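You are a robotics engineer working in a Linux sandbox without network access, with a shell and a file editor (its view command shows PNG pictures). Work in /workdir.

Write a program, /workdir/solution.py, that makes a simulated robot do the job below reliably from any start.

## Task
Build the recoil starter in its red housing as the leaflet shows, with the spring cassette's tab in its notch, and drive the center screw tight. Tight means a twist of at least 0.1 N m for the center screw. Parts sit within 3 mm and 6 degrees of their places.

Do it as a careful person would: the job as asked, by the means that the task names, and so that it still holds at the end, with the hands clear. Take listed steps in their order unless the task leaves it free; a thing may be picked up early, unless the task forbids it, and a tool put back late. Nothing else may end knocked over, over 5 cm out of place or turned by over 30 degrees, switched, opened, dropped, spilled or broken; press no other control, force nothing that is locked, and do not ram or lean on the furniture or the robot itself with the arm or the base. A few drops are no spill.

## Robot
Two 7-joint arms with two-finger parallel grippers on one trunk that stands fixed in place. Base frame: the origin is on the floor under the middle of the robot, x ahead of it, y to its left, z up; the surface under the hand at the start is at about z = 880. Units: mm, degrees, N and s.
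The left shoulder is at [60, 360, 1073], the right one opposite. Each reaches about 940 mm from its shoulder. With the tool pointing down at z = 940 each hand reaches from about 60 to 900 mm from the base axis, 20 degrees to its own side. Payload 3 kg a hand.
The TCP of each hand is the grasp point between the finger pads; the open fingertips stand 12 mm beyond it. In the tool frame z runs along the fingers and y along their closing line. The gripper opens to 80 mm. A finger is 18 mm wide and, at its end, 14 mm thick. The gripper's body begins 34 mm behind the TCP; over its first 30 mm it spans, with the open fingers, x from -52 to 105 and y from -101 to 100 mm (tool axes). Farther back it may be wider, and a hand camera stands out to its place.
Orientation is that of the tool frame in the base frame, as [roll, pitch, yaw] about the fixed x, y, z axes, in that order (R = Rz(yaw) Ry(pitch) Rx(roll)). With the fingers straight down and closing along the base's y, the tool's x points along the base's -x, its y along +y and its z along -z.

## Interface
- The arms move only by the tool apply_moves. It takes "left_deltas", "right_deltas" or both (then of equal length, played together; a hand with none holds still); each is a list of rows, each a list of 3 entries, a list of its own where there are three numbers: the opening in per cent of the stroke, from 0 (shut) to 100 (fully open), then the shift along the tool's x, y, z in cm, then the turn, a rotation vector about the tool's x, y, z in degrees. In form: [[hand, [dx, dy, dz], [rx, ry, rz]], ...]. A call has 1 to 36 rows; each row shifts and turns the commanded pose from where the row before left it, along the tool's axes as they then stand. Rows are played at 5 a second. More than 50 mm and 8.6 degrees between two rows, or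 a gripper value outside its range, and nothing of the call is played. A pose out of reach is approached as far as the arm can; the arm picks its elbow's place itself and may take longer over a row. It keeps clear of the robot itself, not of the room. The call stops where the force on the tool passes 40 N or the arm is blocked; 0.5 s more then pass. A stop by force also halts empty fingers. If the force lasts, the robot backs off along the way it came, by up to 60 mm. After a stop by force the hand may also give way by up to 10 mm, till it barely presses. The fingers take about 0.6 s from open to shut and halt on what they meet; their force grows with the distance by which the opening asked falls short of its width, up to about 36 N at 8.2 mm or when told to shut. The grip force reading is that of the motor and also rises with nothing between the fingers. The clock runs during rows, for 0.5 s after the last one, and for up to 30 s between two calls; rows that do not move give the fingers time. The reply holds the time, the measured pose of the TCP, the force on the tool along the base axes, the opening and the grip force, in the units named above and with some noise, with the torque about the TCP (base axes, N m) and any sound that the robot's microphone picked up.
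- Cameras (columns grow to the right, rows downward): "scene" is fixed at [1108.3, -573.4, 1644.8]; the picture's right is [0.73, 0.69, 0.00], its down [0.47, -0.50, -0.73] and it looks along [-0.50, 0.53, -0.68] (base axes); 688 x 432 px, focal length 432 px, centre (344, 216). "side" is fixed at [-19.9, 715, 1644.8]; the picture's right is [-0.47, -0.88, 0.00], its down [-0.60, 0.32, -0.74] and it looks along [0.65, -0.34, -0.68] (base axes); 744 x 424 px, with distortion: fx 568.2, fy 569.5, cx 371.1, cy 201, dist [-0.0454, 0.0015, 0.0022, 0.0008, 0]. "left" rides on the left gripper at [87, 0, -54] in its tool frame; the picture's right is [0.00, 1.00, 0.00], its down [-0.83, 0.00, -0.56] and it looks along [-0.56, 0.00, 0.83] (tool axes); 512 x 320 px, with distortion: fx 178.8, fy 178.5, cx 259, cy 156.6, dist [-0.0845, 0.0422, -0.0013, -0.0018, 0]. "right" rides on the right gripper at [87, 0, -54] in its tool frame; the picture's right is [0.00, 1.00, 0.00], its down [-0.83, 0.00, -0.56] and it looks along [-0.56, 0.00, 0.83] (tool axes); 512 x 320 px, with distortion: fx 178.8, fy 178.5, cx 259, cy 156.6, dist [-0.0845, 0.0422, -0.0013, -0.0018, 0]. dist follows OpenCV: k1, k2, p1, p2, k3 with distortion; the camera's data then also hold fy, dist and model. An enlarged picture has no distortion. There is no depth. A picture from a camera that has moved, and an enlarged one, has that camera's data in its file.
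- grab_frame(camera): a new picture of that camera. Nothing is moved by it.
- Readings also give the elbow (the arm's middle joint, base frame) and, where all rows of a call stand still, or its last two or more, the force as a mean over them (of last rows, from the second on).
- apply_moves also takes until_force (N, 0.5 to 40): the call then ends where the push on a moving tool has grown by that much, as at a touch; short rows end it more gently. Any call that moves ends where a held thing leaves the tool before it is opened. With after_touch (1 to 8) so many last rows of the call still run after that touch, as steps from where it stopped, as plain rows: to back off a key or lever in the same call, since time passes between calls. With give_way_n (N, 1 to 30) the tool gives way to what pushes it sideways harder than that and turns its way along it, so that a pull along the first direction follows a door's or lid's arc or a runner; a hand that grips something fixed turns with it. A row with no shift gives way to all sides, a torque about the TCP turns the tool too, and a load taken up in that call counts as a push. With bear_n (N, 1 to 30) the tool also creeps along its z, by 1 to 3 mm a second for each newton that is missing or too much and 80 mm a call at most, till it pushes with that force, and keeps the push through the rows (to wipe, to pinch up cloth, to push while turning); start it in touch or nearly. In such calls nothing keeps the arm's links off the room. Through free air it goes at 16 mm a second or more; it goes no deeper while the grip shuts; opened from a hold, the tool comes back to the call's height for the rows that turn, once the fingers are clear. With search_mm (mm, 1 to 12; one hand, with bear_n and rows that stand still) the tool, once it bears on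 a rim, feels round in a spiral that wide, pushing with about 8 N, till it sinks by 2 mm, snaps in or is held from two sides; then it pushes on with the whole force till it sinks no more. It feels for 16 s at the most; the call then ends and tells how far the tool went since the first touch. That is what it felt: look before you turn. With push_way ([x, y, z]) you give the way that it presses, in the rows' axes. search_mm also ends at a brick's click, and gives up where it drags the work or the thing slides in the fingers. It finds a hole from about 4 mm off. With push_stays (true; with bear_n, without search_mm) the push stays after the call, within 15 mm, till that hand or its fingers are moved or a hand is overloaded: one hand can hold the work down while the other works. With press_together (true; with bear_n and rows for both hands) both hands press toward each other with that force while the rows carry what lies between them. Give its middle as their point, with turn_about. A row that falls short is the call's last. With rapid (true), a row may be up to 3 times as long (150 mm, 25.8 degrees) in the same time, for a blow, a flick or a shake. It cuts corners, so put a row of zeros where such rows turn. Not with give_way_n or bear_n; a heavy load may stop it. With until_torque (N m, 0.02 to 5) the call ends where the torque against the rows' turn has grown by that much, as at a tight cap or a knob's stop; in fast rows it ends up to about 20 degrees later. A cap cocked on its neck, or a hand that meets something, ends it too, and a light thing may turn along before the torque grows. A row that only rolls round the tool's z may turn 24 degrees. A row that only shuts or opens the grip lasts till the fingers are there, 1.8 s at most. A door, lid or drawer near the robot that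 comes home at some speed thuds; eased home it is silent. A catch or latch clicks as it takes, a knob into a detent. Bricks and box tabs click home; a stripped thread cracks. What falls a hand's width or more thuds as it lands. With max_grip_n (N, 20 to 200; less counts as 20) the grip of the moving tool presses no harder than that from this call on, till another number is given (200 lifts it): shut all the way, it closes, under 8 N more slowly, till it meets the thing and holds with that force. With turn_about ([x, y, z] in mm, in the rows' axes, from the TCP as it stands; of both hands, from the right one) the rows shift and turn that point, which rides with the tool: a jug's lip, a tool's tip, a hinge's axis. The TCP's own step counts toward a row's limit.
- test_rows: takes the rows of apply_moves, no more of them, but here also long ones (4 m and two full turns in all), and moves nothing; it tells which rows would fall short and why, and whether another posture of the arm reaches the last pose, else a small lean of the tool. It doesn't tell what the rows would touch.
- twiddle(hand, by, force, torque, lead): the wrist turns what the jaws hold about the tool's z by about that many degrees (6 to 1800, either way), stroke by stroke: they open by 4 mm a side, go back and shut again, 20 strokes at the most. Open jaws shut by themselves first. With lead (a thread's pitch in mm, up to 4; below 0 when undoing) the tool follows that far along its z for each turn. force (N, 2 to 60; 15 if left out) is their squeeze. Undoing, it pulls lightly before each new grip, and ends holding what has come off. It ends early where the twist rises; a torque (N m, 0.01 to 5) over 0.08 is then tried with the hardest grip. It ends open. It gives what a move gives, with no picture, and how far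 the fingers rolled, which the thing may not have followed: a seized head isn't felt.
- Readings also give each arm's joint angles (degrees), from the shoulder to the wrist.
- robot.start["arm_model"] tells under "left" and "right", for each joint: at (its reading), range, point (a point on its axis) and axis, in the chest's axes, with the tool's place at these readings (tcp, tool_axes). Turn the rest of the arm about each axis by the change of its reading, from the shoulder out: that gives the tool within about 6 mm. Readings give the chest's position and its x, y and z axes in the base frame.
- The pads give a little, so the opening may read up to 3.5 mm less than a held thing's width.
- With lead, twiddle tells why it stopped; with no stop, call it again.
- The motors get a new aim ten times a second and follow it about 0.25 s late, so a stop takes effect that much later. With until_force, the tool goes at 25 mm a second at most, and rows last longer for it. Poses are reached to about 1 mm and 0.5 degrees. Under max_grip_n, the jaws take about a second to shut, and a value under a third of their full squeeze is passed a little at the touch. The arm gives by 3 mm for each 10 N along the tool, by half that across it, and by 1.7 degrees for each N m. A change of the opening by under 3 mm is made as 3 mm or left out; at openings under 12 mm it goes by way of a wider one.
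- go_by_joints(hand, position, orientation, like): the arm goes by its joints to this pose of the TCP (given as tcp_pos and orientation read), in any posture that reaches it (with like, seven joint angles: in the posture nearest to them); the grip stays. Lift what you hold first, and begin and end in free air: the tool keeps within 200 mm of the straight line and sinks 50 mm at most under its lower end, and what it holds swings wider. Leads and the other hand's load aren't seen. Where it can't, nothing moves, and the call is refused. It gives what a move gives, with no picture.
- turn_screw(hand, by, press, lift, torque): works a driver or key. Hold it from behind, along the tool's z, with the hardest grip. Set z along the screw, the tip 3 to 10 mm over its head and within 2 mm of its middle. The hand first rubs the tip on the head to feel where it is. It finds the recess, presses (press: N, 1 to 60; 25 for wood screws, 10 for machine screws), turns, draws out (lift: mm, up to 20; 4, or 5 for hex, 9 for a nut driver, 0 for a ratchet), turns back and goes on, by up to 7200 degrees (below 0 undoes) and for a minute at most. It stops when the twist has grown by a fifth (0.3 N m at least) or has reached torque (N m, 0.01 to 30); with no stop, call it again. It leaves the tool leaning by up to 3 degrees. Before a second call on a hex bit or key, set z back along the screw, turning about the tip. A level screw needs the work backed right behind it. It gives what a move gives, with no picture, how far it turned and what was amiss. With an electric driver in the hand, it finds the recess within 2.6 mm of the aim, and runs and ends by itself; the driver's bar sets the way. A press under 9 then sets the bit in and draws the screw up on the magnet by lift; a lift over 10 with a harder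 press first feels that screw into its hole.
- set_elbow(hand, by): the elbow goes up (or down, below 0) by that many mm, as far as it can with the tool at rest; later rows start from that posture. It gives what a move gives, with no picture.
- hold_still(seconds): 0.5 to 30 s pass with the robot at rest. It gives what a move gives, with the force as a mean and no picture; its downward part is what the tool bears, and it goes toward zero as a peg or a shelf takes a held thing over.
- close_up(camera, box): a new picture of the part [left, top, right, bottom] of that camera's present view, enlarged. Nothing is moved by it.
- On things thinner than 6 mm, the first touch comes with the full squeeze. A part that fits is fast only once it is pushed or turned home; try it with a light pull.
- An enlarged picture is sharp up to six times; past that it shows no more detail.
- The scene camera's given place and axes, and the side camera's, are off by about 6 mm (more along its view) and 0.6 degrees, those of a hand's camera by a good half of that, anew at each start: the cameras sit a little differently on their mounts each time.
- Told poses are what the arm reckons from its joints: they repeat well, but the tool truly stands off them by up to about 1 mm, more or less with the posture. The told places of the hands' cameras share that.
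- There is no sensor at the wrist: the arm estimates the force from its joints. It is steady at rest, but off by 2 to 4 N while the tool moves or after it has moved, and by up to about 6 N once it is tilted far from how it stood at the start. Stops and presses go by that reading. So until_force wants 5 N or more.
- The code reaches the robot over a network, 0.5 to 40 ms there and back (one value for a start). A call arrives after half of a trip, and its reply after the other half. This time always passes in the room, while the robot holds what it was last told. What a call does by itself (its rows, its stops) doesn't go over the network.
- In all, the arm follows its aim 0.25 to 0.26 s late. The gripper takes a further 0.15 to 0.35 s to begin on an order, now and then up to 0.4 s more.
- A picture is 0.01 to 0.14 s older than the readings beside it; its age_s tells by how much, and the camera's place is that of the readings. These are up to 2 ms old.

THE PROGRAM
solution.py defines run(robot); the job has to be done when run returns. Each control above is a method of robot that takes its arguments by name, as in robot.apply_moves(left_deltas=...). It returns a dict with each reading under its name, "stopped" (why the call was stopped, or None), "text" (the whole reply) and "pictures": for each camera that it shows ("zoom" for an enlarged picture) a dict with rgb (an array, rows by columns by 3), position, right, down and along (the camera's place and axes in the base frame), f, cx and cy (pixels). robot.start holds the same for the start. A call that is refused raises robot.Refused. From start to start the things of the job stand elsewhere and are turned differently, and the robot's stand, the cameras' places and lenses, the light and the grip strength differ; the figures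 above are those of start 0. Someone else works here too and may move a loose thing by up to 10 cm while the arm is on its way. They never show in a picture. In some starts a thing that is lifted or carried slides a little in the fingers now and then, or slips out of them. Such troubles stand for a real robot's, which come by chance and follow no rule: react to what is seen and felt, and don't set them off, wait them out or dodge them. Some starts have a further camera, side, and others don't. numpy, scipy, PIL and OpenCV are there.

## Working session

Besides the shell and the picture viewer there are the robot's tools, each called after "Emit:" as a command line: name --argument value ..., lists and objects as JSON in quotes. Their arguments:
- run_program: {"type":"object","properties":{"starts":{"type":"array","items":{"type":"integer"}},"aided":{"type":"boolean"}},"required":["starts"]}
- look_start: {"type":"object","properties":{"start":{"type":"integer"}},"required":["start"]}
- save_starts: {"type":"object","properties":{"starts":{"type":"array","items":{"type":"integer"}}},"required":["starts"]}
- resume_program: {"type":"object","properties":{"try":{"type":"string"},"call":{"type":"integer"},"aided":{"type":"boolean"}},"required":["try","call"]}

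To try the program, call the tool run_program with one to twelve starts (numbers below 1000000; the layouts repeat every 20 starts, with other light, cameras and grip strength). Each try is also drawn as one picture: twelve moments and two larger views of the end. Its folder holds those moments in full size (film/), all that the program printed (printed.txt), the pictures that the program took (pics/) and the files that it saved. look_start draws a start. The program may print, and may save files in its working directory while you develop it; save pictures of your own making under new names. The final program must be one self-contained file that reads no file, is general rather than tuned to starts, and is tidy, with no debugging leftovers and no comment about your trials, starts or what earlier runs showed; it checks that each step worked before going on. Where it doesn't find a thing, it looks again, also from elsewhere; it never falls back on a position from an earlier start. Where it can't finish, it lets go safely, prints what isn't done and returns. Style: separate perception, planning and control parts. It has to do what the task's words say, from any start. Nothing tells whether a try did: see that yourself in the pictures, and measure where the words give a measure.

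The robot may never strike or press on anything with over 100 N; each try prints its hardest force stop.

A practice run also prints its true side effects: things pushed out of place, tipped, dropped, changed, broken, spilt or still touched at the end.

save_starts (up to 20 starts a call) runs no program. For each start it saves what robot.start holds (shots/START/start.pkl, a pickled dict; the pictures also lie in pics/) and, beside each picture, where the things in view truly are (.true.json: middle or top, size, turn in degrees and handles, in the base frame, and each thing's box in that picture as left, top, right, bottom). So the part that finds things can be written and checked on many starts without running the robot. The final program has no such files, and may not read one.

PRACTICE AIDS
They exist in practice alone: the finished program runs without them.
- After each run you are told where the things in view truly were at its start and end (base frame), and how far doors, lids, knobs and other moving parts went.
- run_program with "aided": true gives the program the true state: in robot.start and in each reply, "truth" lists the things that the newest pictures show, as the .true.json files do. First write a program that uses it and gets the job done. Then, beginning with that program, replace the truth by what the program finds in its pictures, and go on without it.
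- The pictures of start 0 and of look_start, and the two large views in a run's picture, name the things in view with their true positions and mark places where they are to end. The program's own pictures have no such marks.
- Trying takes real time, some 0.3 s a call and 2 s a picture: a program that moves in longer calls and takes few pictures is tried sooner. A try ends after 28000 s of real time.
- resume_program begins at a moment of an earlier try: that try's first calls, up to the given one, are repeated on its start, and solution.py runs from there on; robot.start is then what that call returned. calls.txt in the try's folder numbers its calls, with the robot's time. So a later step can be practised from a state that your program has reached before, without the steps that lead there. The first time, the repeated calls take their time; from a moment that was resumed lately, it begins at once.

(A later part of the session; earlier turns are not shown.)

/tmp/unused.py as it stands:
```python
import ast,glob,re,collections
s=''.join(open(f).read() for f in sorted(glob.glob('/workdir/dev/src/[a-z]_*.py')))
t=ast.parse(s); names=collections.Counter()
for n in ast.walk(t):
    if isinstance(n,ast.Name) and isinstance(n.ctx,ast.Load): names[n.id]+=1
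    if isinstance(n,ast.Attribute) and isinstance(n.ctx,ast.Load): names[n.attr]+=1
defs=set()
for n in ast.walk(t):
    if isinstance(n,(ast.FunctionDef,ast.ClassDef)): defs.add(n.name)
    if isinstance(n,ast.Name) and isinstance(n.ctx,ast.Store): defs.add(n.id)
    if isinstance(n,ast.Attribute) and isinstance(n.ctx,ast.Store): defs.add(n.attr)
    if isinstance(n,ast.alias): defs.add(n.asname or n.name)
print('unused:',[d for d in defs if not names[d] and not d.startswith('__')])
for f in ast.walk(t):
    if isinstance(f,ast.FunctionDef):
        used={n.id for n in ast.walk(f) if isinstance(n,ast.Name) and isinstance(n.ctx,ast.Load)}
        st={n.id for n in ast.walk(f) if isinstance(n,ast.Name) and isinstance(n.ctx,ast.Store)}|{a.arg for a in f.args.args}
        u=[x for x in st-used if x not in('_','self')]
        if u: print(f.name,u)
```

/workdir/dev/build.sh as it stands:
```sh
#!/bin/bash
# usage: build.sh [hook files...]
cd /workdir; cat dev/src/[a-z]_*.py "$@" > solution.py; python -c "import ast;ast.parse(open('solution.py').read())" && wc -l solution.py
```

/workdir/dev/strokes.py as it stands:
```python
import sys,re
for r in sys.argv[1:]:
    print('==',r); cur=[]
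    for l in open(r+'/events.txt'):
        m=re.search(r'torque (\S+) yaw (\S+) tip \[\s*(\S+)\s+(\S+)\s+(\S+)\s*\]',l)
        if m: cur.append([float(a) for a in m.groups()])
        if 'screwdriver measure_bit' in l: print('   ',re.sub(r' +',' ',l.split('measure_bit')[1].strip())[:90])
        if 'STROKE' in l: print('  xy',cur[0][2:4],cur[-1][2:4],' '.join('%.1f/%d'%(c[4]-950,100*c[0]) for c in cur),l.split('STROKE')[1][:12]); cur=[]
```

Emit:
run_program --starts '[202,203,204,205,206,207,208,209,210,211,212,213]'

```text
start 202: the program ran to its end; ended at 760 s after 456 calls; force stops 0; side effects: none; picture: runs/074_start202/film.png
truly, at the start (base frame, mm): spring cassette middle [785.0, 268.0, 894.0], turned -35.0 degrees; rope reel middle [768.0, 162.0, 902.0], turned -70.0 degrees; starter pawl middle [772.0, -172.0, 902.0], turned -90.0 degrees; starter pawl middle [772.0, -220.0, 902.0], turned -90.0 degrees; friction collar middle [838.0, -210.0, 894.0], turned -90.0 degrees; friction plate middle [840.0, -300.0, 894.0], turned -90.0 degrees; cross screwdriver middle [694.0, -248.0, 904.0], turned -90.0 degrees; starter housing middle [777.0, -1.0, 915.0], turned -90.0 degrees; starter job board middle [768.0, -20.0, 903.0], turned -90.0 degrees
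truly, at the end (base frame, mm): spring cassette middle [764.0, -20.0, 899.0], turned -90.0 degrees; rope reel middle [768.0, -20.0, 917.0], turned -90.0 degrees; starter pawl middle [766.0, -1.0, 927.0], turned 91.0 degrees; starter pawl middle [771.0, -39.0, 927.0], turned -91.0 degrees; friction collar middle [768.0, -20.0, 932.0], turned -1.0 degrees; friction plate middle [768.0, -19.0, 943.0], turned -86.0 degrees; cross screwdriver middle [693.0, -248.0, 904.0], turned -90.0 degrees; starter leaflet middle [719.0, 631.0, 1013.0], turned -70.0 degrees; maple block middle [770.0, -590.0, 915.0], turned 100.0 degrees; starter job board middle [768.0, -20.0, 903.0], turned -90.0 degrees; starter housing middle [777.0, -1.0, 915.0], turned -90.0 degrees
truly, parts that move: measuring drawer slides from 0 (shut) to 352 (open) mm: 0 at the start, 0 to 0 on the way, 0 at the end; spanners drawer slides from 0 (shut) to 352 (open) mm: 0 at the start, 0 to 0 on the way, 0 at the end; tire inflator pressure dial turns from 0 (shut) to 120 (open) degrees: 0 at the start, 0 to 0 on the way, 0 at the end; tire inflator start button slides from 0 (shut) to 4 (open) mm: -0 at the start, -0 to -0 on the way, -0 at the end; locks drawer slides from 0 (shut) to 352 (open) mm: 0 at the start, 0 to 0 on the way, 0 at the end
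[455 756s] The starter is built and its screw is tight.

start 203: the program ran to its end; ended at 953 s after 564 calls; force stops 0; side effects: none; picture: runs/074_start203/film.png
truly, at the start (base frame, mm): spring cassette middle [785.0, 268.0, 894.0], turned -35.0 degrees; rope reel middle [768.0, 162.0, 902.0], turned -70.0 degrees; starter pawl middle [772.0, -172.0, 902.0], turned -90.0 degrees; starter pawl middle [772.0, -220.0, 902.0], turned -90.0 degrees; friction collar middle [838.0, -210.0, 894.0], turned -90.0 degrees; friction plate middle [840.0, -300.0, 894.0], turned -90.0 degrees; cross screwdriver middle [694.0, -248.0, 904.0], turned -90.0 degrees; starter job board middle [768.0, -20.0, 903.0], turned -90.0 degrees; starter housing middle [777.0, -1.0, 915.0], turned -90.0 degrees
truly, at the end (base frame, mm): spring cassette middle [763.0, -20.0, 899.0], turned -91.0 degrees; rope reel middle [768.0, -20.0, 917.0], turned -92.0 degrees; starter pawl middle [766.0, -2.0, 927.0], turned 90.0 degrees; starter pawl middle [769.0, -39.0, 927.0], turned -92.0 degrees; friction collar middle [768.0, -21.0, 932.0], turned -1.0 degrees; friction plate middle [768.0, -20.0, 943.0], turned -86.0 degrees; cross screwdriver middle [696.0, -247.0, 904.0], turned -90.0 degrees; starter leaflet middle [637.0, 622.0, 1013.0], turned -59.0 degrees; maple block middle [770.0, -590.0, 915.0], turned 100.0 degrees; starter job board middle [768.0, -20.0, 903.0], turned -90.0 degrees; starter housing middle [777.0, -1.0, 915.0], turned -90.0 degrees
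truly, parts that move: measuring drawer slides from 0 (shut) to 352 (open) mm: 0 at the start, 0 to 0 on the way, 0 at the end; spanners drawer slides from 0 (shut) to 352 (open) mm: 0 at the start, 0 to 0 on the way, 0 at the end; tire inflator pressure dial turns from 0 (shut) to 120 (open) degrees: 0 at the start, 0 to 0 on the way, 0 at the end; tire inflator start button slides from 0 (shut) to 4 (open) mm: -0 at the start, -0 to -0 on the way, -0 at the end; locks drawer slides from 0 (shut) to 352 (open) mm: 0 at the start, 0 to 0 on the way, 0 at the end; bronze bushing slides from 0 (shut) to 17 (open) mm: 0 at the start, 0 to 0 on the way, 0 at the end; arbor press lever turns from 0 (shut) to 110 (open) degrees: -0 at the start, -0 to -0 on the way, -0 at the end
[66 95s] Trying again: the spring cassette is no longer where it was.
[398 689s] Trying again: the screwdriver slipped out of the fingers.
[563 948s] The starter is built and its screw is tight.

start 204: the program ran to its end; ended at 862 s after 524 calls; force stops 0; side effects: none; picture: runs/074_start204/film.png
truly, at the start (base frame, mm): spring cassette middle [785.0, 268.0, 894.0], turned -35.0 degrees; rope reel middle [768.0, 162.0, 902.0], turned -70.0 degrees; starter pawl middle [772.0, -172.0, 902.0], turned -90.0 degrees; starter pawl middle [772.0, -220.0, 902.0], turned -90.0 degrees; friction collar middle [838.0, -210.0, 894.0], turned -90.0 degrees; friction plate middle [840.0, -300.0, 894.0], turned -90.0 degrees; cross screwdriver middle [694.0, -248.0, 904.0], turned -90.0 degrees; starter job board middle [768.0, -20.0, 903.0], turned -90.0 degrees; starter housing middle [777.0, -1.0, 915.0], turned -90.0 degrees
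truly, at the end (base frame, mm): spring cassette middle [763.0, -20.0, 899.0], turned -90.0 degrees; rope reel middle [768.0, -19.0, 917.0], turned -90.0 degrees; starter pawl middle [766.0, 0.0, 927.0], turned 89.0 degrees; starter pawl middle [770.0, -39.0, 927.0], turned -92.0 degrees; friction collar middle [768.0, -20.0, 932.0], turned 0.0 degrees; friction plate middle [768.0, -19.0, 943.0], turned -88.0 degrees; cross screwdriver middle [696.0, -246.0, 904.0], turned -90.0 degrees; starter leaflet middle [703.0, 628.0, 1013.0], turned -78.0 degrees; maple block middle [770.0, -590.0, 915.0], turned 100.0 degrees; starter job board middle [768.0, -20.0, 903.0], turned -90.0 degrees; starter housing middle [777.0, -1.0, 915.0], turned -91.0 degrees
truly, parts that move: measuring drawer slides from 0 (shut) to 352 (open) mm: 0 at the start, 0 to 0 on the way, 0 at the end; spanners drawer slides from 0 (shut) to 352 (open) mm: 0 at the start, 0 to 0 on the way, 0 at the end; tire inflator pressure dial turns from 0 (shut) to 120 (open) degrees: 0 at the start, 0 to 0 on the way, 0 at the end; tire inflator start button slides from 0 (shut) to 4 (open) mm: -0 at the start, -0 to -0 on the way, -0 at the end; locks drawer slides from 0 (shut) to 352 (open) mm: 0 at the start, 0 to 0 on the way, 0 at the end; bronze bushing slides from 0 (shut) to 17 (open) mm: 0 at the start, 0 to 0 on the way, 0 at the end
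[114 166s] Trying again: the rope reel slipped out of the fingers.
[523 858s] The starter is built and its screw is tight.

start 205: the program ran to its end; ended at 847 s after 500 calls; force stops 0; side effects: none; picture: runs/074_start205/film.png
truly, at the start (base frame, mm): spring cassette middle [785.0, 268.0, 894.0], turned -35.0 degrees; rope reel middle [768.0, 162.0, 902.0], turned -70.0 degrees; starter pawl middle [772.0, -172.0, 902.0], turned -90.0 degrees; starter pawl middle [772.0, -220.0, 902.0], turned -90.0 degrees; friction collar middle [838.0, -210.0, 894.0], turned -90.0 degrees; friction plate middle [840.0, -300.0, 894.0], turned -90.0 degrees; cross screwdriver middle [694.0, -248.0, 904.0], turned -90.0 degrees; starter housing middle [777.0, -1.0, 915.0], turned -90.0 degrees; starter job board middle [768.0, -20.0, 903.0], turned -90.0 degrees
truly, at the end (base frame, mm): spring cassette middle [763.0, -20.0, 899.0], turned -90.0 degrees; rope reel middle [768.0, -20.0, 917.0], turned -90.0 degrees; starter pawl middle [770.0, -39.0, 927.0], turned -91.0 degrees; starter pawl middle [765.0, -2.0, 927.0], turned 91.0 degrees; friction collar middle [768.0, -20.0, 932.0], turned 0.0 degrees; friction plate middle [768.0, -20.0, 943.0], turned -91.0 degrees; cross screwdriver middle [694.0, -248.0, 904.0], turned -90.0 degrees; starter leaflet middle [622.0, 631.0, 1013.0], turned -78.0 degrees; maple block middle [770.0, -590.0, 915.0], turned 100.0 degrees; starter job board middle [768.0, -20.0, 903.0], turned -90.0 degrees; starter housing middle [777.0, -1.0, 915.0], turned -90.0 degrees
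truly, parts that move: measuring drawer slides from 0 (shut) to 352 (open) mm: 0 at the start, 0 to 0 on the way, 0 at the end; spanners drawer slides from 0 (shut) to 352 (open) mm: 0 at the start, 0 to 0 on the way, 0 at the end; tire inflator pressure dial turns from 0 (shut) to 120 (open) degrees: 0 at the start, 0 to 0 on the way, 0 at the end; tire inflator start button slides from 0 (shut) to 4 (open) mm: -0 at the start, -0 to -0 on the way, -0 at the end; locks drawer slides from 0 (shut) to 352 (open) mm: 0 at the start, 0 to 0 on the way, 0 at the end; bronze bushing slides from 0 (shut) to 17 (open) mm: 0 at the start, 0 to 0 on the way, 0 at the end
[72 105s] Trying again: the spring cassette is no longer where it was.
[499 843s] The starter is built and its screw is tight.

start 206: the program ran to its end; ended at 765 s after 456 calls; force stops 0; side effects: none; picture: runs/074_start206/film.png
truly, at the start (base frame, mm): spring cassette middle [785.0, 268.0, 894.0], turned -35.0 degrees; rope reel middle [768.0, 162.0, 902.0], turned -70.0 degrees; starter pawl middle [772.0, -172.0, 902.0], turned -90.0 degrees; starter pawl middle [772.0, -220.0, 902.0], turned -90.0 degrees; friction collar middle [838.0, -210.0, 894.0], turned -90.0 degrees; friction plate middle [840.0, -300.0, 894.0], turned -90.0 degrees; cross screwdriver middle [694.0, -248.0, 904.0], turned -90.0 degrees; starter housing middle [777.0, -1.0, 915.0], turned -90.0 degrees; starter job board middle [768.0, -20.0, 903.0], turned -90.0 degrees; maple block middle [770.0, -590.0, 915.0], turned 100.0 degrees
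truly, at the end (base frame, mm): spring cassette middle [764.0, -21.0, 899.0], turned -90.0 degrees; rope reel middle [768.0, -20.0, 917.0], turned -91.0 degrees; starter pawl middle [766.0, -1.0, 927.0], turned 90.0 degrees; starter pawl middle [770.0, -39.0, 927.0], turned -91.0 degrees; friction collar middle [769.0, -20.0, 932.0], turned 0.0 degrees; friction plate middle [769.0, -20.0, 943.0], turned -91.0 degrees; cross screwdriver middle [696.0, -248.0, 904.0], turned -90.0 degrees; starter leaflet middle [682.0, 620.0, 1013.0], turned -78.0 degrees; maple block middle [770.0, -590.0, 915.0], turned 100.0 degrees; starter job board middle [769.0, -20.0, 903.0], turned -90.0 degrees; starter housing middle [778.0, -1.0, 915.0], turned -90.0 degrees
truly, parts that move: measuring drawer slides from 0 (shut) to 352 (open) mm: 0 at the start, 0 to 0 on the way, 0 at the end; spanners drawer slides from 0 (shut) to 352 (open) mm: 0 at the start, 0 to 0 on the way, 0 at the end; tire inflator pressure dial turns from 0 (shut) to 120 (open) degrees: 0 at the start, 0 to 0 on the way, 0 at the end; tire inflator start button slides from 0 (shut) to 4 (open) mm: -0 at the start, -0 to -0 on the way, -0 at the end; locks drawer slides from 0 (shut) to 352 (open) mm: 0 at the start, 0 to 0 on the way, 0 at the end
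[455 762s] The starter is built and its screw is tight.

start 207: the program ran to its end; ended at 816 s after 492 calls; force stops 0; side effects: none; picture: runs/074_start207/film.png
truly, at the start (base frame, mm): spring cassette middle [785.0, 268.0, 894.0], turned -35.0 degrees; rope reel middle [768.0, 162.0, 902.0], turned -70.0 degrees; starter pawl middle [772.0, -172.0, 902.0], turned -90.0 degrees; starter pawl middle [772.0, -220.0, 902.0], turned -90.0 degrees; friction collar middle [838.0, -210.0, 894.0], turned -90.0 degrees; friction plate middle [840.0, -300.0, 894.0], turned -90.0 degrees; cross screwdriver middle [694.0, -248.0, 904.0], turned -90.0 degrees; starter housing middle [777.0, -1.0, 915.0], turned -90.0 degrees; maple block middle [770.0, -590.0, 915.0], turned 100.0 degrees; starter job board middle [768.0, -20.0, 903.0], turned -90.0 degrees
truly, at the end (base frame, mm): spring cassette middle [762.0, -21.0, 899.0], turned -90.0 degrees; rope reel middle [767.0, -20.0, 917.0], turned -91.0 degrees; starter pawl middle [766.0, -1.0, 927.0], turned 89.0 degrees; starter pawl middle [769.0, -38.0, 927.0], turned -91.0 degrees; friction collar middle [767.0, -20.0, 932.0], turned -1.0 degrees; friction plate middle [767.0, -20.0, 943.0], turned -92.0 degrees; cross screwdriver middle [692.0, -249.0, 904.0], turned -91.0 degrees; starter leaflet middle [713.0, 595.0, 1013.0], turned -70.0 degrees; maple block middle [770.0, -590.0, 915.0], turned 100.0 degrees; starter job board middle [767.0, -20.0, 903.0], turned -90.0 degrees; starter housing middle [776.0, -1.0, 915.0], turned -90.0 degrees
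truly, parts that move: measuring drawer slides from 0 (shut) to 352 (open) mm: 0 at the start, 0 to 0 on the way, 0 at the end; spanners drawer slides from 0 (shut) to 352 (open) mm: 0 at the start, 0 to 0 on the way, 0 at the end; tire inflator pressure dial turns from 0 (shut) to 120 (open) degrees: 0 at the start, 0 to 0 on the way, 0 at the end; tire inflator start button slides from 0 (shut) to 4 (open) mm: -0 at the start, -0 to -0 on the way, -0 at the end; locks drawer slides from 0 (shut) to 352 (open) mm: 0 at the start, 0 to 0 on the way, 0 at the end; bronze bushing slides from 0 (shut) to 17 (open) mm: 0 at the start, 0 to 0 on the way, 0 at the end
[260 356s] Trying again: the friction plate is no longer where it was.
[491 812s] The starter is built and its screw is tight.

start 208: the program ran to its end; ended at 789 s after 460 calls; force stops 0; side effects: none; picture: runs/074_start208/film.png
truly, at the start (base frame, mm): spring cassette middle [785.0, 268.0, 894.0], turned -35.0 degrees; rope reel middle [768.0, 162.0, 902.0], turned -70.0 degrees; starter pawl middle [772.0, -172.0, 902.0], turned -90.0 degrees; starter pawl middle [772.0, -220.0, 902.0], turned -90.0 degrees; friction collar middle [838.0, -210.0, 894.0], turned -90.0 degrees; friction plate middle [840.0, -300.0, 894.0], turned -90.0 degrees; cross screwdriver middle [694.0, -248.0, 904.0], turned -90.0 degrees
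truly, at the end (base frame, mm): spring cassette middle [764.0, -20.0, 899.0], turned -91.0 degrees; rope reel middle [768.0, -20.0, 917.0], turned -91.0 degrees; starter pawl middle [767.0, -1.0, 927.0], turned 90.0 degrees; starter pawl middle [770.0, -39.0, 927.0], turned -91.0 degrees; friction collar middle [768.0, -20.0, 932.0], turned -1.0 degrees; friction plate middle [768.0, -19.0, 943.0], turned -93.0 degrees; cross screwdriver middle [694.0, -246.0, 904.0], turned -90.0 degrees; starter leaflet middle [645.0, 645.0, 1013.0], turned -71.0 degrees; maple block middle [770.0, -590.0, 915.0], turned 100.0 degrees; starter job board middle [768.0, -20.0, 903.0], turned -90.0 degrees; starter housing middle [777.0, -1.0, 915.0], turned -90.0 degrees
truly, parts that move: measuring drawer slides from 0 (shut) to 352 (open) mm: 0 at the start, 0 to 0 on the way, 0 at the end; spanners drawer slides from 0 (shut) to 352 (open) mm: 0 at the start, 0 to 0 on the way, 0 at the end; tire inflator pressure dial turns from 0 (shut) to 120 (open) degrees: 0 at the start, 0 to 0 on the way, 0 at the end; tire inflator start button slides from 0 (shut) to 4 (open) mm: -0 at the start, -0 to -0 on the way, -0 at the end; locks drawer slides from 0 (shut) to 352 (open) mm: 0 at the start, 0 to 0 on the way, 0 at the end; bronze bushing slides from 0 (shut) to 17 (open) mm: 0 at the start, 0 to 0 on the way, 0 at the end
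[459 785s] The starter is built and its screw is tight.

start 209: the program ran to its end; ended at 754 s after 454 calls; force stops 0; side effects: none; picture: runs/074_start209/film.png
truly, at the start (base frame, mm): spring cassette middle [785.0, 268.0, 894.0], turned -35.0 degrees; rope reel middle [768.0, 162.0, 902.0], turned -70.0 degrees; starter pawl middle [772.0, -172.0, 902.0], turned -90.0 degrees; starter pawl middle [772.0, -220.0, 902.0], turned -90.0 degrees; friction collar middle [838.0, -210.0, 894.0], turned -90.0 degrees; friction plate middle [840.0, -300.0, 894.0], turned -90.0 degrees; center screw middle [768.0, -270.0, 902.0], turned -90.0 degrees; cross screwdriver middle [694.0, -248.0, 904.0], turned -90.0 degrees; maple block middle [770.0, -590.0, 915.0], turned 100.0 degrees; starter housing middle [777.0, -1.0, 915.0], turned -90.0 degrees; starter job board middle [768.0, -20.0, 903.0], turned -90.0 degrees
truly, at the end (base frame, mm): spring cassette middle [763.0, -20.0, 899.0], turned -90.0 degrees; rope reel middle [767.0, -20.0, 917.0], turned -91.0 degrees; starter pawl middle [765.0, -1.0, 927.0], turned 89.0 degrees; starter pawl middle [769.0, -39.0, 927.0], turned -92.0 degrees; friction collar middle [767.0, -20.0, 932.0], turned 0.0 degrees; friction plate middle [767.0, -20.0, 943.0], turned -90.0 degrees; cross screwdriver middle [691.0, -247.0, 904.0], turned -91.0 degrees; starter leaflet middle [636.0, 615.0, 1013.0], turned -55.0 degrees; maple block middle [770.0, -590.0, 915.0], turned 100.0 degrees; starter job board middle [767.0, -20.0, 903.0], turned -90.0 degrees; starter housing middle [776.0, -1.0, 915.0], turned -90.0 degrees
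truly, parts that move: tire inflator pressure dial turns from 0 (shut) to 120 (open) degrees: 0 at the start, 0 to 0 on the way, 0 at the end; tire inflator start button slides from 0 (shut) to 4 (open) mm: -0 at the start, -0 to -0 on the way, -0 at the end
[453 751s] The starter is built and its screw is tight.

start 210: the program ran to its end; ended at 867 s after 528 calls; force stops 0; side effects: none; picture: runs/074_start210/film.png
truly, at the start (base frame, mm): spring cassette middle [785.0, 268.0, 894.0], turned -35.0 degrees; rope reel middle [768.0, 162.0, 902.0], turned -70.0 degrees; starter pawl middle [772.0, -172.0, 902.0], turned -90.0 degrees; starter pawl middle [772.0, -220.0, 902.0], turned -90.0 degrees; friction collar middle [838.0, -210.0, 894.0], turned -90.0 degrees; friction plate middle [840.0, -300.0, 894.0], turned -90.0 degrees; cross screwdriver middle [694.0, -248.0, 904.0], turned -90.0 degrees; starter housing middle [777.0, -1.0, 915.0], turned -90.0 degrees; starter job board middle [768.0, -20.0, 903.0], turned -90.0 degrees
truly, at the end (base frame, mm): spring cassette middle [764.0, -20.0, 899.0], turned -90.0 degrees; rope reel middle [769.0, -19.0, 917.0], turned -90.0 degrees; starter pawl middle [771.0, -38.0, 927.0], turned -91.0 degrees; starter pawl middle [767.0, -1.0, 927.0], turned 91.0 degrees; friction collar middle [768.0, -19.0, 932.0], turned -135.0 degrees; friction plate middle [768.0, -19.0, 943.0], turned -93.0 degrees; cross screwdriver middle [694.0, -246.0, 904.0], turned -90.0 degrees; starter leaflet middle [673.0, 630.0, 1013.0], turned -63.0 degrees; maple block middle [770.0, -590.0, 915.0], turned 100.0 degrees; starter job board middle [768.0, -20.0, 903.0], turned -90.0 degrees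; starter housing middle [777.0, -1.0, 915.0], turned -90.0 degrees
truly, parts that move: measuring drawer slides from 0 (shut) to 352 (open) mm: 0 at the start, 0 to 0 on the way, 0 at the end; spanners drawer slides from 0 (shut) to 352 (open) mm: 0 at the start, 0 to 0 on the way, 0 at the end; tire inflator pressure dial turns from 0 (shut) to 120 (open) degrees: 0 at the start, 0 to 0 on the way, 0 at the end; tire inflator start button slides from 0 (shut) to 4 (open) mm: -0 at the start, -0 to -0 on the way, -0 at the end; locks drawer slides from 0 (shut) to 352 (open) mm: 0 at the start, 0 to 0 on the way, 0 at the end; bronze bushing slides from 0 (shut) to 17 (open) mm: 0 at the start, 0 to 0 on the way, 0 at the end
[114 165s] Trying again: the rope reel slipped out of the fingers.
[304 427s] Trying again: the friction plate slipped out of the fingers.
[527 863s] The starter is built and its screw is tight.

start 211: the program ran to its end; ended at 781 s after 466 calls; force stops 0; side effects: none; picture: runs/074_start211/film.png
truly, at the start (base frame, mm): spring cassette middle [785.0, 268.0, 894.0], turned -35.0 degrees; rope reel middle [768.0, 162.0, 902.0], turned -70.0 degrees; starter pawl middle [772.0, -172.0, 902.0], turned -90.0 degrees; starter pawl middle [772.0, -220.0, 902.0], turned -90.0 degrees; friction collar middle [838.0, -210.0, 894.0], turned -90.0 degrees; friction plate middle [840.0, -300.0, 894.0], turned -90.0 degrees; center screw middle [768.0, -270.0, 902.0], turned -90.0 degrees; cross screwdriver middle [694.0, -248.0, 904.0], turned -90.0 degrees; maple block middle [770.0, -590.0, 915.0], turned 100.0 degrees; starter housing middle [777.0, -1.0, 915.0], turned -90.0 degrees; starter job board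 middle [768.0, -20.0, 903.0], turned -90.0 degrees
truly, at the end (base frame, mm): spring cassette middle [763.0, -21.0, 899.0], turned -90.0 degrees; rope reel middle [768.0, -21.0, 917.0], turned -90.0 degrees; starter pawl middle [766.0, -2.0, 927.0], turned 92.0 degrees; starter pawl middle [771.0, -40.0, 927.0], turned -91.0 degrees; friction collar middle [768.0, -20.0, 932.0], turned -119.0 degrees; friction plate middle [768.0, -21.0, 943.0], turned -93.0 degrees; cross screwdriver middle [695.0, -247.0, 904.0], turned -91.0 degrees; starter leaflet middle [707.0, 621.0, 1013.0], turned -73.0 degrees; maple block middle [770.0, -590.0, 915.0], turned 100.0 degrees; starter job board middle [768.0, -20.0, 903.0], turned -90.0 degrees; starter housing middle [777.0, -1.0, 915.0], turned -91.0 degrees
truly, parts that move: measuring drawer slides from 0 (shut) to 352 (open) mm: 0 at the start, 0 to 0 on the way, 0 at the end; spanners drawer slides from 0 (shut) to 352 (open) mm: 0 at the start, 0 to 0 on the way, 0 at the end; tire inflator pressure dial turns from 0 (shut) to 120 (open) degrees: 0 at the start, 0 to 0 on the way, 0 at the end; tire inflator start button slides from 0 (shut) to 4 (open) mm: -0 at the start, -0 to -0 on the way, -0 at the end; locks drawer slides from 0 (shut) to 352 (open) mm: 0 at the start, 0 to 0 on the way, 0 at the end; bronze bushing slides from 0 (shut) to 17 (open) mm: 0 at the start, 0 to 0 on the way, 0 at the end
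[465 777s] The starter is built and its screw is tight.

start 212: the program ran to its end; ended at 837 s after 487 calls; force stops 0; side effects: none; picture: runs/074_start212/film.png
truly, at the start (base frame, mm): spring cassette middle [785.0, 268.0, 894.0], turned -35.0 degrees; rope reel middle [768.0, 162.0, 902.0], turned -70.0 degrees; starter pawl middle [772.0, -172.0, 902.0], turned -90.0 degrees; starter pawl middle [772.0, -220.0, 902.0], turned -90.0 degrees; friction collar middle [838.0, -210.0, 894.0], turned -90.0 degrees; friction plate middle [840.0, -300.0, 894.0], turned -90.0 degrees; center screw middle [768.0, -270.0, 902.0], turned -90.0 degrees; starter housing middle [777.0, -1.0, 915.0], turned -90.0 degrees; cross screwdriver middle [694.0, -248.0, 904.0], turned -90.0 degrees; starter job board middle [768.0, -20.0, 903.0], turned -90.0 degrees; tire inflator pressure dial middle [922.0, 5.0, 940.0], turned to 0.0 degrees (shut 0.0, open 120.0); maple block middle [770.0, -590.0, 915.0], turned 100.0 degrees; tire inflator middle [988.0, -50.0, 961.0], turned -90.0 degrees
truly, at the end (base frame, mm): spring cassette middle [764.0, -20.0, 899.0], turned -90.0 degrees; rope reel middle [768.0, -20.0, 917.0], turned -92.0 degrees; starter pawl middle [767.0, -2.0, 927.0], turned 91.0 degrees; starter pawl middle [770.0, -40.0, 927.0], turned -91.0 degrees; friction collar middle [769.0, -20.0, 932.0], turned -120.0 degrees; friction plate middle [768.0, -20.0, 943.0], turned -91.0 degrees; cross screwdriver middle [695.0, -247.0, 904.0], turned -90.0 degrees; starter leaflet middle [698.0, 594.0, 1013.0], turned -66.0 degrees; maple block middle [770.0, -590.0, 915.0], turned 100.0 degrees; starter job board middle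 [768.0, -20.0, 903.0], turned -90.0 degrees; starter housing middle [777.0, -1.0, 915.0], turned -90.0 degrees
truly, parts that move: tire inflator pressure dial turns from 0 (shut) to 120 (open) degrees: 0 at the start, 0 to 0 on the way, 0 at the end; measuring drawer slides from 0 (shut) to 352 (open) mm: 0 at the start, 0 to 0 on the way, 0 at the end; spanners drawer slides from 0 (shut) to 352 (open) mm: 0 at the start, 0 to 0 on the way, 0 at the end; tire inflator start button slides from 0 (shut) to 4 (open) mm: -0 at the start, -0 to -0 on the way, -0 at the end; locks drawer slides from 0 (shut) to 352 (open) mm: 0 at the start, 0 to 0 on the way, 0 at the end; bronze bushing slides from 0 (shut) to 17 (open) mm: 0 at the start, 0 to 0 on the way, 0 at the end
[72 107s] Trying again: the spring cassette is no longer where it was.
[486 830s] The starter is built and its screw is tight.

start 213: the program ran to its end; ended at 760 s after 439 calls; force stops 0; side effects: none; picture: runs/074_start213/film.png
truly, at the start (base frame, mm): spring cassette middle [785.0, 268.0, 894.0], turned -35.0 degrees; rope reel middle [768.0, 162.0, 902.0], turned -70.0 degrees; starter pawl middle [772.0, -172.0, 902.0], turned -90.0 degrees; starter pawl middle [772.0, -220.0, 902.0], turned -90.0 degrees; friction collar middle [838.0, -210.0, 894.0], turned -90.0 degrees; friction plate middle [840.0, -300.0, 894.0], turned -90.0 degrees; cross screwdriver middle [694.0, -248.0, 904.0], turned -90.0 degrees; starter housing middle [777.0, -1.0, 915.0], turned -90.0 degrees; starter job board middle [768.0, -20.0, 903.0], turned -90.0 degrees; tire inflator pressure dial middle [922.0, 5.0, 940.0], turned to 0.0 degrees (shut 0.0, open 120.0)
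truly, at the end (base frame, mm): spring cassette middle [764.0, -20.0, 899.0], turned -91.0 degrees; rope reel middle [768.0, -20.0, 917.0], turned -91.0 degrees; starter pawl middle [770.0, -38.0, 927.0], turned -92.0 degrees; starter pawl middle [767.0, 0.0, 927.0], turned 89.0 degrees; friction collar middle [768.0, -20.0, 932.0], turned -121.0 degrees; friction plate middle [769.0, -20.0, 943.0], turned -86.0 degrees; cross screwdriver middle [694.0, -246.0, 904.0], turned -90.0 degrees; starter leaflet middle [688.0, 591.0, 1013.0], turned -67.0 degrees; maple block middle [770.0, -590.0, 915.0], turned 100.0 degrees; starter job board middle [768.0, -20.0, 903.0], turned -90.0 degrees; starter housing middle [777.0, -1.0, 915.0], turned -90.0 degrees
truly, parts that move: tire inflator pressure dial turns from 0 (shut) to 120 (open) degrees: 0 at the start, 0 to 0 on the way, 0 at the end; measuring drawer slides from 0 (shut) to 352 (open) mm: 0 at the start, 0 to 0 on the way, 0 at the end; spanners drawer slides from 0 (shut) to 352 (open) mm: 0 at the start, 0 to 0 on the way, 0 at the end; tire inflator start button slides from 0 (shut) to 4 (open) mm: -0 at the start, -0 to -0 on the way, -0 at the end; locks drawer slides from 0 (shut) to 352 (open) mm: 0 at the start, 0 to 0 on the way, 0 at the end
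[438 755s] The starter is built and its screw is tight.
```

```bash
cd /workdir; diff -rq dev/src dev/src_v17 && echo same; wc -l solution.py; for r in runs/074_*; do echo -n "$(basename $r): "; grep -h "STROKE" $r/events.txt | sed -E 's/.*STROKE (True|False).*/\1/' | tr '\n' ' '; grep -c "touch\|force on the tool" $r/events.txt | tr '\n' ' '; grep -h "measure_fit sup" $r/events.txt | grep -o "sup [0-9.]*" | sort | head -1; done; python dev/strokes.py runs/074_* | grep "xy" | sed -E 's/.* (\S+ \S+ \S+ \S+)  (True|False) (\S+).*/\1 \2 \3/' | cut -c1-100
```

```text
same
2627 solution.py
074_start202: True 3 074_start203: True 6 074_start204: True 5 074_start205: True 7 074_start206: True 9 074_start207: True 4 074_start208: True 7 074_start209: True 3 074_start210: True 4 074_start211: True 8 074_start212: True 6 074_start213: True 2 -0.2/56 -0.2/61 -0.1/84 -0.4/10 True 0.04
0.0/46 -0.1/75 -0.1/60 -0.1/-24 True -0.24
-0.4/56 -0.3/72 -0.4/107 -0.6/-31 True -0.19
0.8/60 0.9/61 0.8/77 0.9/-21 True -0.17
0.4/98 0.5/85 0.4/104 0.5/14 True 0.16
0.2/69 0.3/74 0.3/87 0.3/-17 True -0.18
-0.9/38 -0.9/59 -1.2/64 -1.1/-15 True -0.28
-0.2/84 -0.2/89 -0.2/98 -0.3/-2 True -0.07
-0.8/70 -0.8/64 -0.7/80 -0.7/-26 True -0.14
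0.2/85 0.2/69 0.2/63 0.1/-21 True -0.36
1.4/49 1.4/65 1.6/85 1.5/6 True -0.06
0.4/49 0.4/74 0.5/94 0.5/15 True 0.1
```

```bash
cd /workdir; sed -n 150,277p dev/src/a_geometry.py; sed -n 1,104p dev/src/b_models.py
```

```text
        run = length(rays[:, :2]) + 1e-6
        nearest = np.sum((self.centre - points[:, :2]) * rays[:, :2], axis=1) / run ** 2
        enter = np.maximum(np.maximum(slab[:, 0], nearest - self.reach / run), 0)
        leave = np.minimum(np.minimum(slab[:, 1], nearest + self.reach / run), 1)
        shares = np.linspace(enter, leave, 20, axis=1)[..., None]
        return (enter < leave) & (self.depth(points[:, None] + shares * rays[:, None]).max(1) > 0.1)


class Round(Solid):
    """A cylinder, or with a bore a tube."""

    def __init__(self, radius, low, high, bore=0.0, centre=(0, 0)):
        super().__init__(low, high, centre, radius)
        self.radius, self.bore = radius, bore

    def inset(self, xy):
        away = length(xy - self.centre)
        return np.minimum(self.radius - away, away - self.bore) if self.bore else self.radius - away


class Prism(Solid):
    """A convex prism with its corners in order, either way round."""

    def __init__(self, corners, low, high):
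        self.corners = np.array(corners, float)
        centre = self.corners.mean(0)
        super().__init__(low, high, centre, length(self.corners - centre).max())
        sides = np.roll(self.corners, -1, 0) - self.corners
        self.normals = unit(sides[:, ::-1] * [1, -1])
        self.normals *= np.sign(np.sum((self.corners - centre) * self.normals, 1))[:, None]

    def inset(self, xy):
        return reduce(np.minimum, (corner @ normal - xy @ normal for corner, normal in zip(self.corners, self.normals)))


def box(x, y, z):
    """A prism from its spans along the three axes."""
    return Prism([(x[0], y[0]), (x[1], y[0]), (x[1], y[1]), (x[0], y[1])], *z)


def circle(radius, z, count, faces=(1, 1), centre=(0, 0), arc=(0, 360)):
    """Edge samples on a circle.

    A sample is its point, its tangent and the normals of the two faces that
    meet there.  The faces are given as: outward (1), inward (-1) or no wall
    (0), and upward (1) or downward (-1).
    """
    outward = heading(arc[0] + (np.arange(count) + 0.5) / count * (arc[1] - arc[0]))
    points = outward * radius + [*centre, z]
    return np.stack([points, np.cross(UP, outward), faces[0] * outward, faces[1] * UP + 0 * outward], 1)


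def line(start, end, count, first=UP, second=UP):
    """Edge samples on a straight edge between faces with these normals."""
    start, end = np.array(start, float), np.array(end, float)
    points = start + (np.arange(count)[:, None] + 1) / (count + 1) * (end - start)
    return np.stack(np.broadcast_arrays(points, unit(end - start), first, second), 1)


def outline(prism, z, side, spacing, sides=None):
    """Edge samples round a prism's upper (1) or lower (-1) face."""
    ends = np.roll(prism.corners, -1, 0)
    return np.vstack([line([*prism.corners[k], z], [*ends[k], z],
                           max(1, round(length(ends[k] - prism.corners[k]) / spacing)),
                           [*prism.normals[k], 0], side * UP)
                      for k in sides or range(len(ends))])


def upright(prism, corner, count):
    """Edge samples along one corner of a prism."""
    xy = prism.corners[corner]
    return line([*xy, prism.low], [*xy, prism.high], count,
                [*prism.normals[corner - 1], 0], [*prism.normals[corner], 0])


class Shape:
    """A rigid thing: its solids, its sharp edges and the cylinders whose flanks show."""

    def __init__(self, solids, edges=(), flanks=()):
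        self.solids, self.flanks = solids, flanks
        self.edges = np.vstack([np.zeros((0, 4, 3)), *edges])
        lows = np.min([[*(s.centre - s.reach), s.low] for s in solids], 0)
        highs = np.max([[*(s.centre + s.reach), s.high] for s in solids], 0)
        cloud = np.random.default_rng(0).uniform(lows, highs, (20000, 3))
        depths = self.depth(cloud)
        self.core, self.hull = cloud[depths > 0.5][:30], cloud[(depths > -0.3) & (depths < 0.3)][:500]
        self.middle = (self.hull.min(0) + self.hull.max(0)) / 2
        self.radius = length(self.hull - self.middle).max()

    def depth(self, points):
        return np.max([solid.depth(points) for solid in self.solids], 0)

    def hides(self, points, eye):
        return np.any([solid.hides(points, eye) for solid in self.solids], 0)

    def contours(self, eyes, stride=1):
        """For each eye: points and tangents of all contours, and which of them face it."""
        edges = self.edges[::stride]
        points, tangents = (np.broadcast_to(edges[:, k], (len(eyes), len(edges), 3)) for k in (0, 1))
        facing = np.maximum(*(eyes @ edges[:, k].T - np.sum(edges[:, 0] * edges[:, k], 1) for k in (2, 3))) > 1
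        pieces = [(points, tangents, facing)]
        for solid, count in self.flanks:
            away = eyes[:, :2] - solid.centre
            spread = np.degrees(np.arccos(np.minimum(solid.radius / length(away), 1)))
            heights = np.linspace(solid.low, solid.high, max(1, count // stride) + 2)[1:-1, None] * UP
            for sign in (-1, 1):
                flank = (heading(azimuth(away) + sign * spread) * solid.radius + [*solid.centre, 0])[:, None] + heights
                pieces.append((flank, UP + 0 * flank, (spread[:, None] + 0 * flank[..., 0]) > 60))
        return tuple(np.concatenate(piece, 1) for piece in zip(*pieces))


def lowest(shape, frame):
    return placed(frame, shape.hull)[..., 2].min(-1)


def gaps(points, things, floor=-np.inf):
    """How far each point stays from the things and from the floor; 10 at most."""
    flat = points.reshape(-1, 3)
    result = np.minimum(flat[:, 2] - floor, 10)
    spread = length(flat - flat[0]).max()
    for shape, frame in things:
        back = inverse(frame)
        solids = [solid for solid in shape.solids if solid.depth(point_in(back, flat[0])) > -spread - 10]
        local = placed(back, flat) if solids else None
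        for solid in solids:
            near = np.nonzero((local[:, 2] < solid.high + 10) & (local[:, 2] > solid.low - 10))[0]
            result[near] = np.minimum(result[near], -solid.depth(local[near]))
    return result.reshape(points.shape[:-1])


# ---------------------------------------------------------------------------
# Models of the hand and of the parts
# ---------------------------------------------------------------------------

FINGERTIP = 12.0
FULL_OPENING = 80.0
GENTLE_GRIP, FULL_GRIP = 20, 200
CAMERA_PLACE = (87, 0, -54)  # roughly, in the tool frame
FINGER_AXES = pose(turn=np.full(3, 120 / np.sqrt(3)))  # has its z along the tool's x


def finger_shape(opening):
    """Both fingers at an opening, as the hand camera sees them, in FINGER_AXES."""
    solids, edges = [], []
    for side in (-1, 1):
        def at(x, outward, z):
            return side * (opening / 2 + outward), z, x

        for corners in ([(0, -5.3), (0, 9.8), (14.2, 9.8), (14.2, -5.3)],
                        [(8.2, -5.3), (15, -5.3), (36, -34), (20, -34)]):
            solids.append(Prism([at(0, *corner)[:2] for corner in corners], -8.6, 8.6))
        for start, end, count in (((8.7, 9.39, -5.37), (8.7, 9.39, 8), 12),
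                                  ((8.7, 14.32, -5.37), (8.7, 14.28, 8), 8),
                                  ((8.7, 2, 9.67), (8.7, 13, 9.89), 10),
                                  ((8.7, 1.5, -5.37), (8.7, 7.5, -5.37), 6),
                                  ((8.7, 8.01, -5.37), (-8.7, 8.01, -5.37), 10),
                                  ((-8.7, 1, -5.39), (-8.7, 7, -5.47), 8)):
            edges.append(line(at(*start), at(*end), count))
    return Shape(solids, edges)


def lattice(*values):
    return np.array(list(itertools.product(*values)), float)


def finger_points(opening):
    """Points all over both fingers, in the tool frame."""
    layers = [(7, 0, 12, FINGERTIP), *((8.7, 0, 14, z) for z in (10, 5, 0, -5)),
              (9.4, 9, 19, -10), (10, 11, 24, -15), (10.5, 14, 29, -21), (11, 18, 34, -28)]
    one = np.vstack([lattice(np.linspace(-half, half, 5), np.linspace(inner, outer, 3), (z,))
                     for half, inner, outer, z in layers]) + Y * opening / 2
    return np.vstack([one, one * [1, -1, 1]])


PALM = Shape([box((-52, 52), (-100, 100), (-95, -34)), box((52, 105), (-30, 30), (-80, -38)), Round(60, -220, -95)])
PALM_POINTS = np.vstack([lattice(np.linspace(-52, 52, 7), np.linspace(-100, 100, 11), (-34,)),
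                         lattice((70, 88, 105), (-30, 0, 30), (-40,)),
                         lattice((-54, 54), np.linspace(-100, 100, 7), (-44, -54, -64, -76, -90)),
                         lattice((0,), (-100, 100), (-49, -64)),
                         lattice((-60, 0, 60), (-60, 0, 60), (-110, -160, -210))])


EARS = {angle: heading(angle)[:2] * 81.9 for angle in (0, 120, 240)}
PULL_HANDLE = heading(60) * 105 + heading(150) * np.linspace(-25, 25, 9)[:, None] + 20 * UP
WALL = Round(74.9, 5, 33.9, 71.2)


def rim_shape():
    """What shows of the housing, whatever is in it."""
    solids, edges = [WALL], [circle(74.9, 33.9, 60), circle(71.2, 33.9, 60, (-1, 1))]
    for angle, centre in EARS.items():
        solids += [Round(9.9, 30, 33.75, centre=centre), Round(3.5, 0, 38, centre=centre)]
        edges.append(circle(9.9, 33.75, 14, centre=centre, arc=(angle - 100, angle + 100)))
    return Shape(solids, edges)


RIM = rim_shape()


def housing_shape():
    """The origin is under the post, on the board; the notch faces -x."""
    post = Round(7.9, 5, 47)
    pull = Prism((heading(60) * [[98], [113], [113], [98]] + heading(150) * [[-35], [-35], [35], [35]])[:, :2], 5, 32)
    solids = [*RIM.solids, Round(74.9, 0, 5), Round(32.5, 5, 8.85, 28.6), post, Round(5, 46, 51.8), pull]
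    edges = [RIM.edges, circle(4.3, 52.15, 16), circle(3.05, 52.15, 12, (-1, 1)),
             circle(28.56, 8.85, 24, (-1, 1), arc=(-165, 165)), circle(32.5, 8.85, 24, arc=(-165, 165))]
    for angle in range(0, 360, 15):
        edges += [line(*(heading(angle + side) * [[41.96], [64.91]] + 5.45 * UP), 2) for side in (-3.24, 3.24)]
        edges += [circle(radius, 5.45, 1, (0, 1), arc=(angle - 1, angle + 1)) for radius in (41.96, 64.91)]
    return Shape(solids, edges, [(post, 8)])


def cassette_shape():
    """The tab points along -x."""
    case, tab = Round(27.9, 0, 9.4, 8.6), box((-37.4, -26), (-4.85, 4.85), (0, 7.8))
    edges = [circle(27.87, 9.7, 40), circle(27.87, 0, 30, (1, -1)), circle(25.16, 10.1, 50, (0, 1)),
             circle(10.07, 10.1, 20, (0, 1)), circle(9.8, 0, 20, (0, -1)), upright(tab, 0, 3), upright(tab, 3, 3),
             outline(tab, tab.high, 1, 1.2, (0, 2, 3)), outline(tab, tab.low, -1, 1.2, (0, 2, 3))]
    return Shape([case, tab], edges, [(case, 4)])


PAWL_HOLE = np.array([8.16, 18.92])


def reel_shape():
    ribs = [box(side * np.array(x), side * np.array(y), (22.75, 26.8))
            for side in (-1, 1) for x, y in (((-1, 9.2), (-26.8, -24.6)), ((7, 12), (-13.3, -11.1)))]
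    solids = [Round(57.9, 0, 13.3, 8.3), Round(28.9, 13.3, 22.75, 8.3), *ribs]
    edges = [circle(57.9, 13.3, 80), circle(28.9, 22.75, 40), circle(8.32, 22.75, 20, (-1, 1))]
    return Shape(solids, edges + [circle(3.64, 22.75, 20, (-1, 1), side * PAWL_HOLE) for side in (-1, 1)])
```

View /workdir/runs/074_start203/film.png

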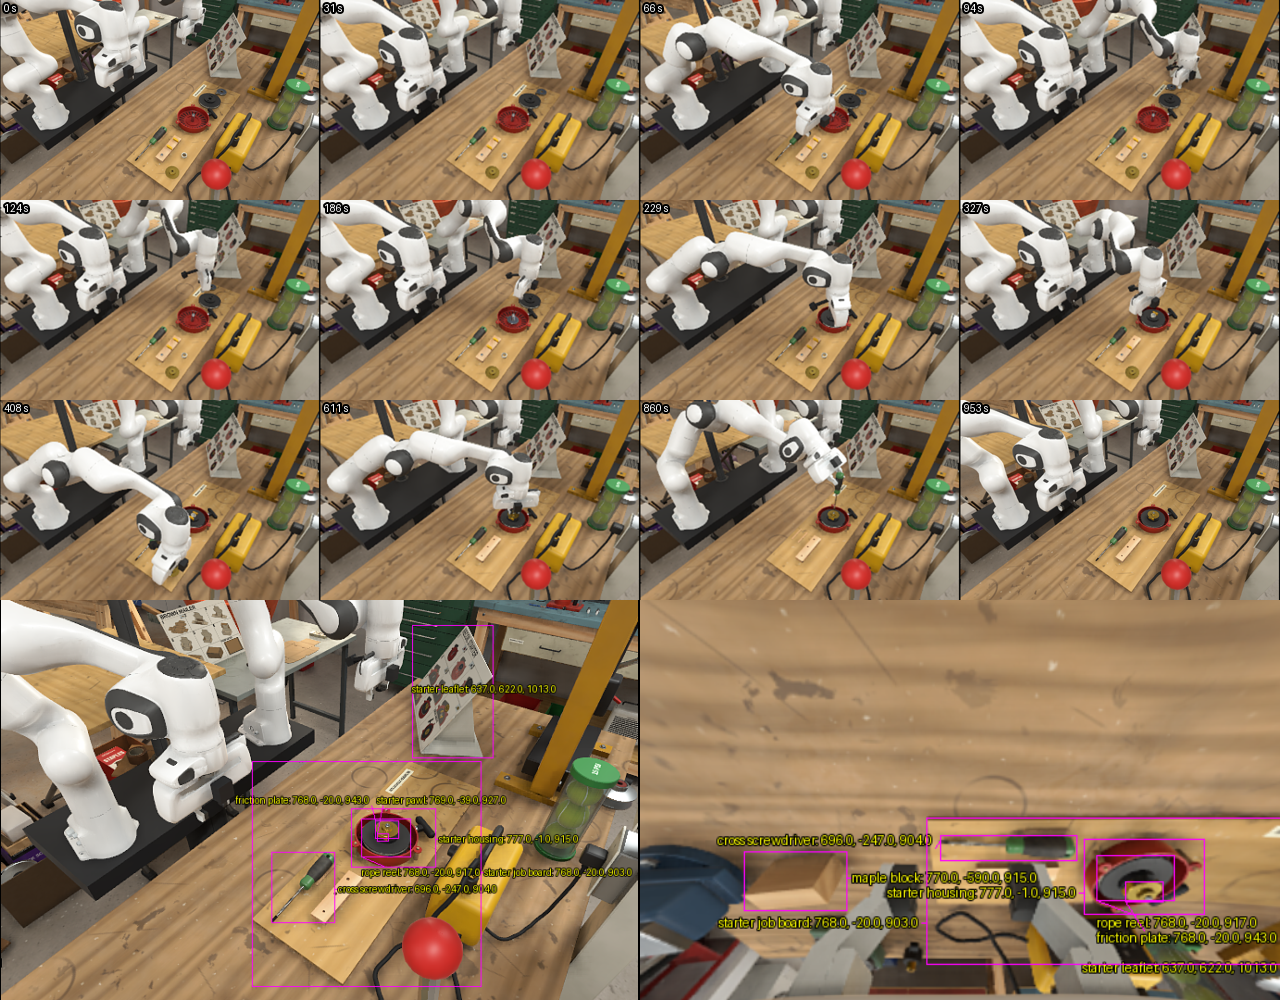

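```bash
cd /workdir; dev/build.sh; cp solution.py dev/clean_v17.py; grep -n -i -E "open\(|pickle|import os|truth|debug|hook|trial|todo|start [0-9]|sleep|earlier run" solution.py; grep -n "print(" solution.py; awk 'length>120' solution.py; python /tmp/unused.py; python -m pyflakes solution.py 2>&1 | head; md5sum solution.py
```

```text
2553 solution.py
2200:        print(f'Trying again: {mishap}.')
2549:        print('The starter is built and its screw is tight.')
2551:        print(f'Stopped: {reason}. Not done: {", ".join(name for name, _ in steps)}.')
unused: ['_']
red ['yellowness', 'lightness']
green ['lightness']
yellow ['lightness']
grey ['lightness']
mirroring ['lightness']
steel ['lightness']
inset ['xy']
python3.13: No module named pyflakes
5347379c7be1cc95208339635987262f  solution.py
```

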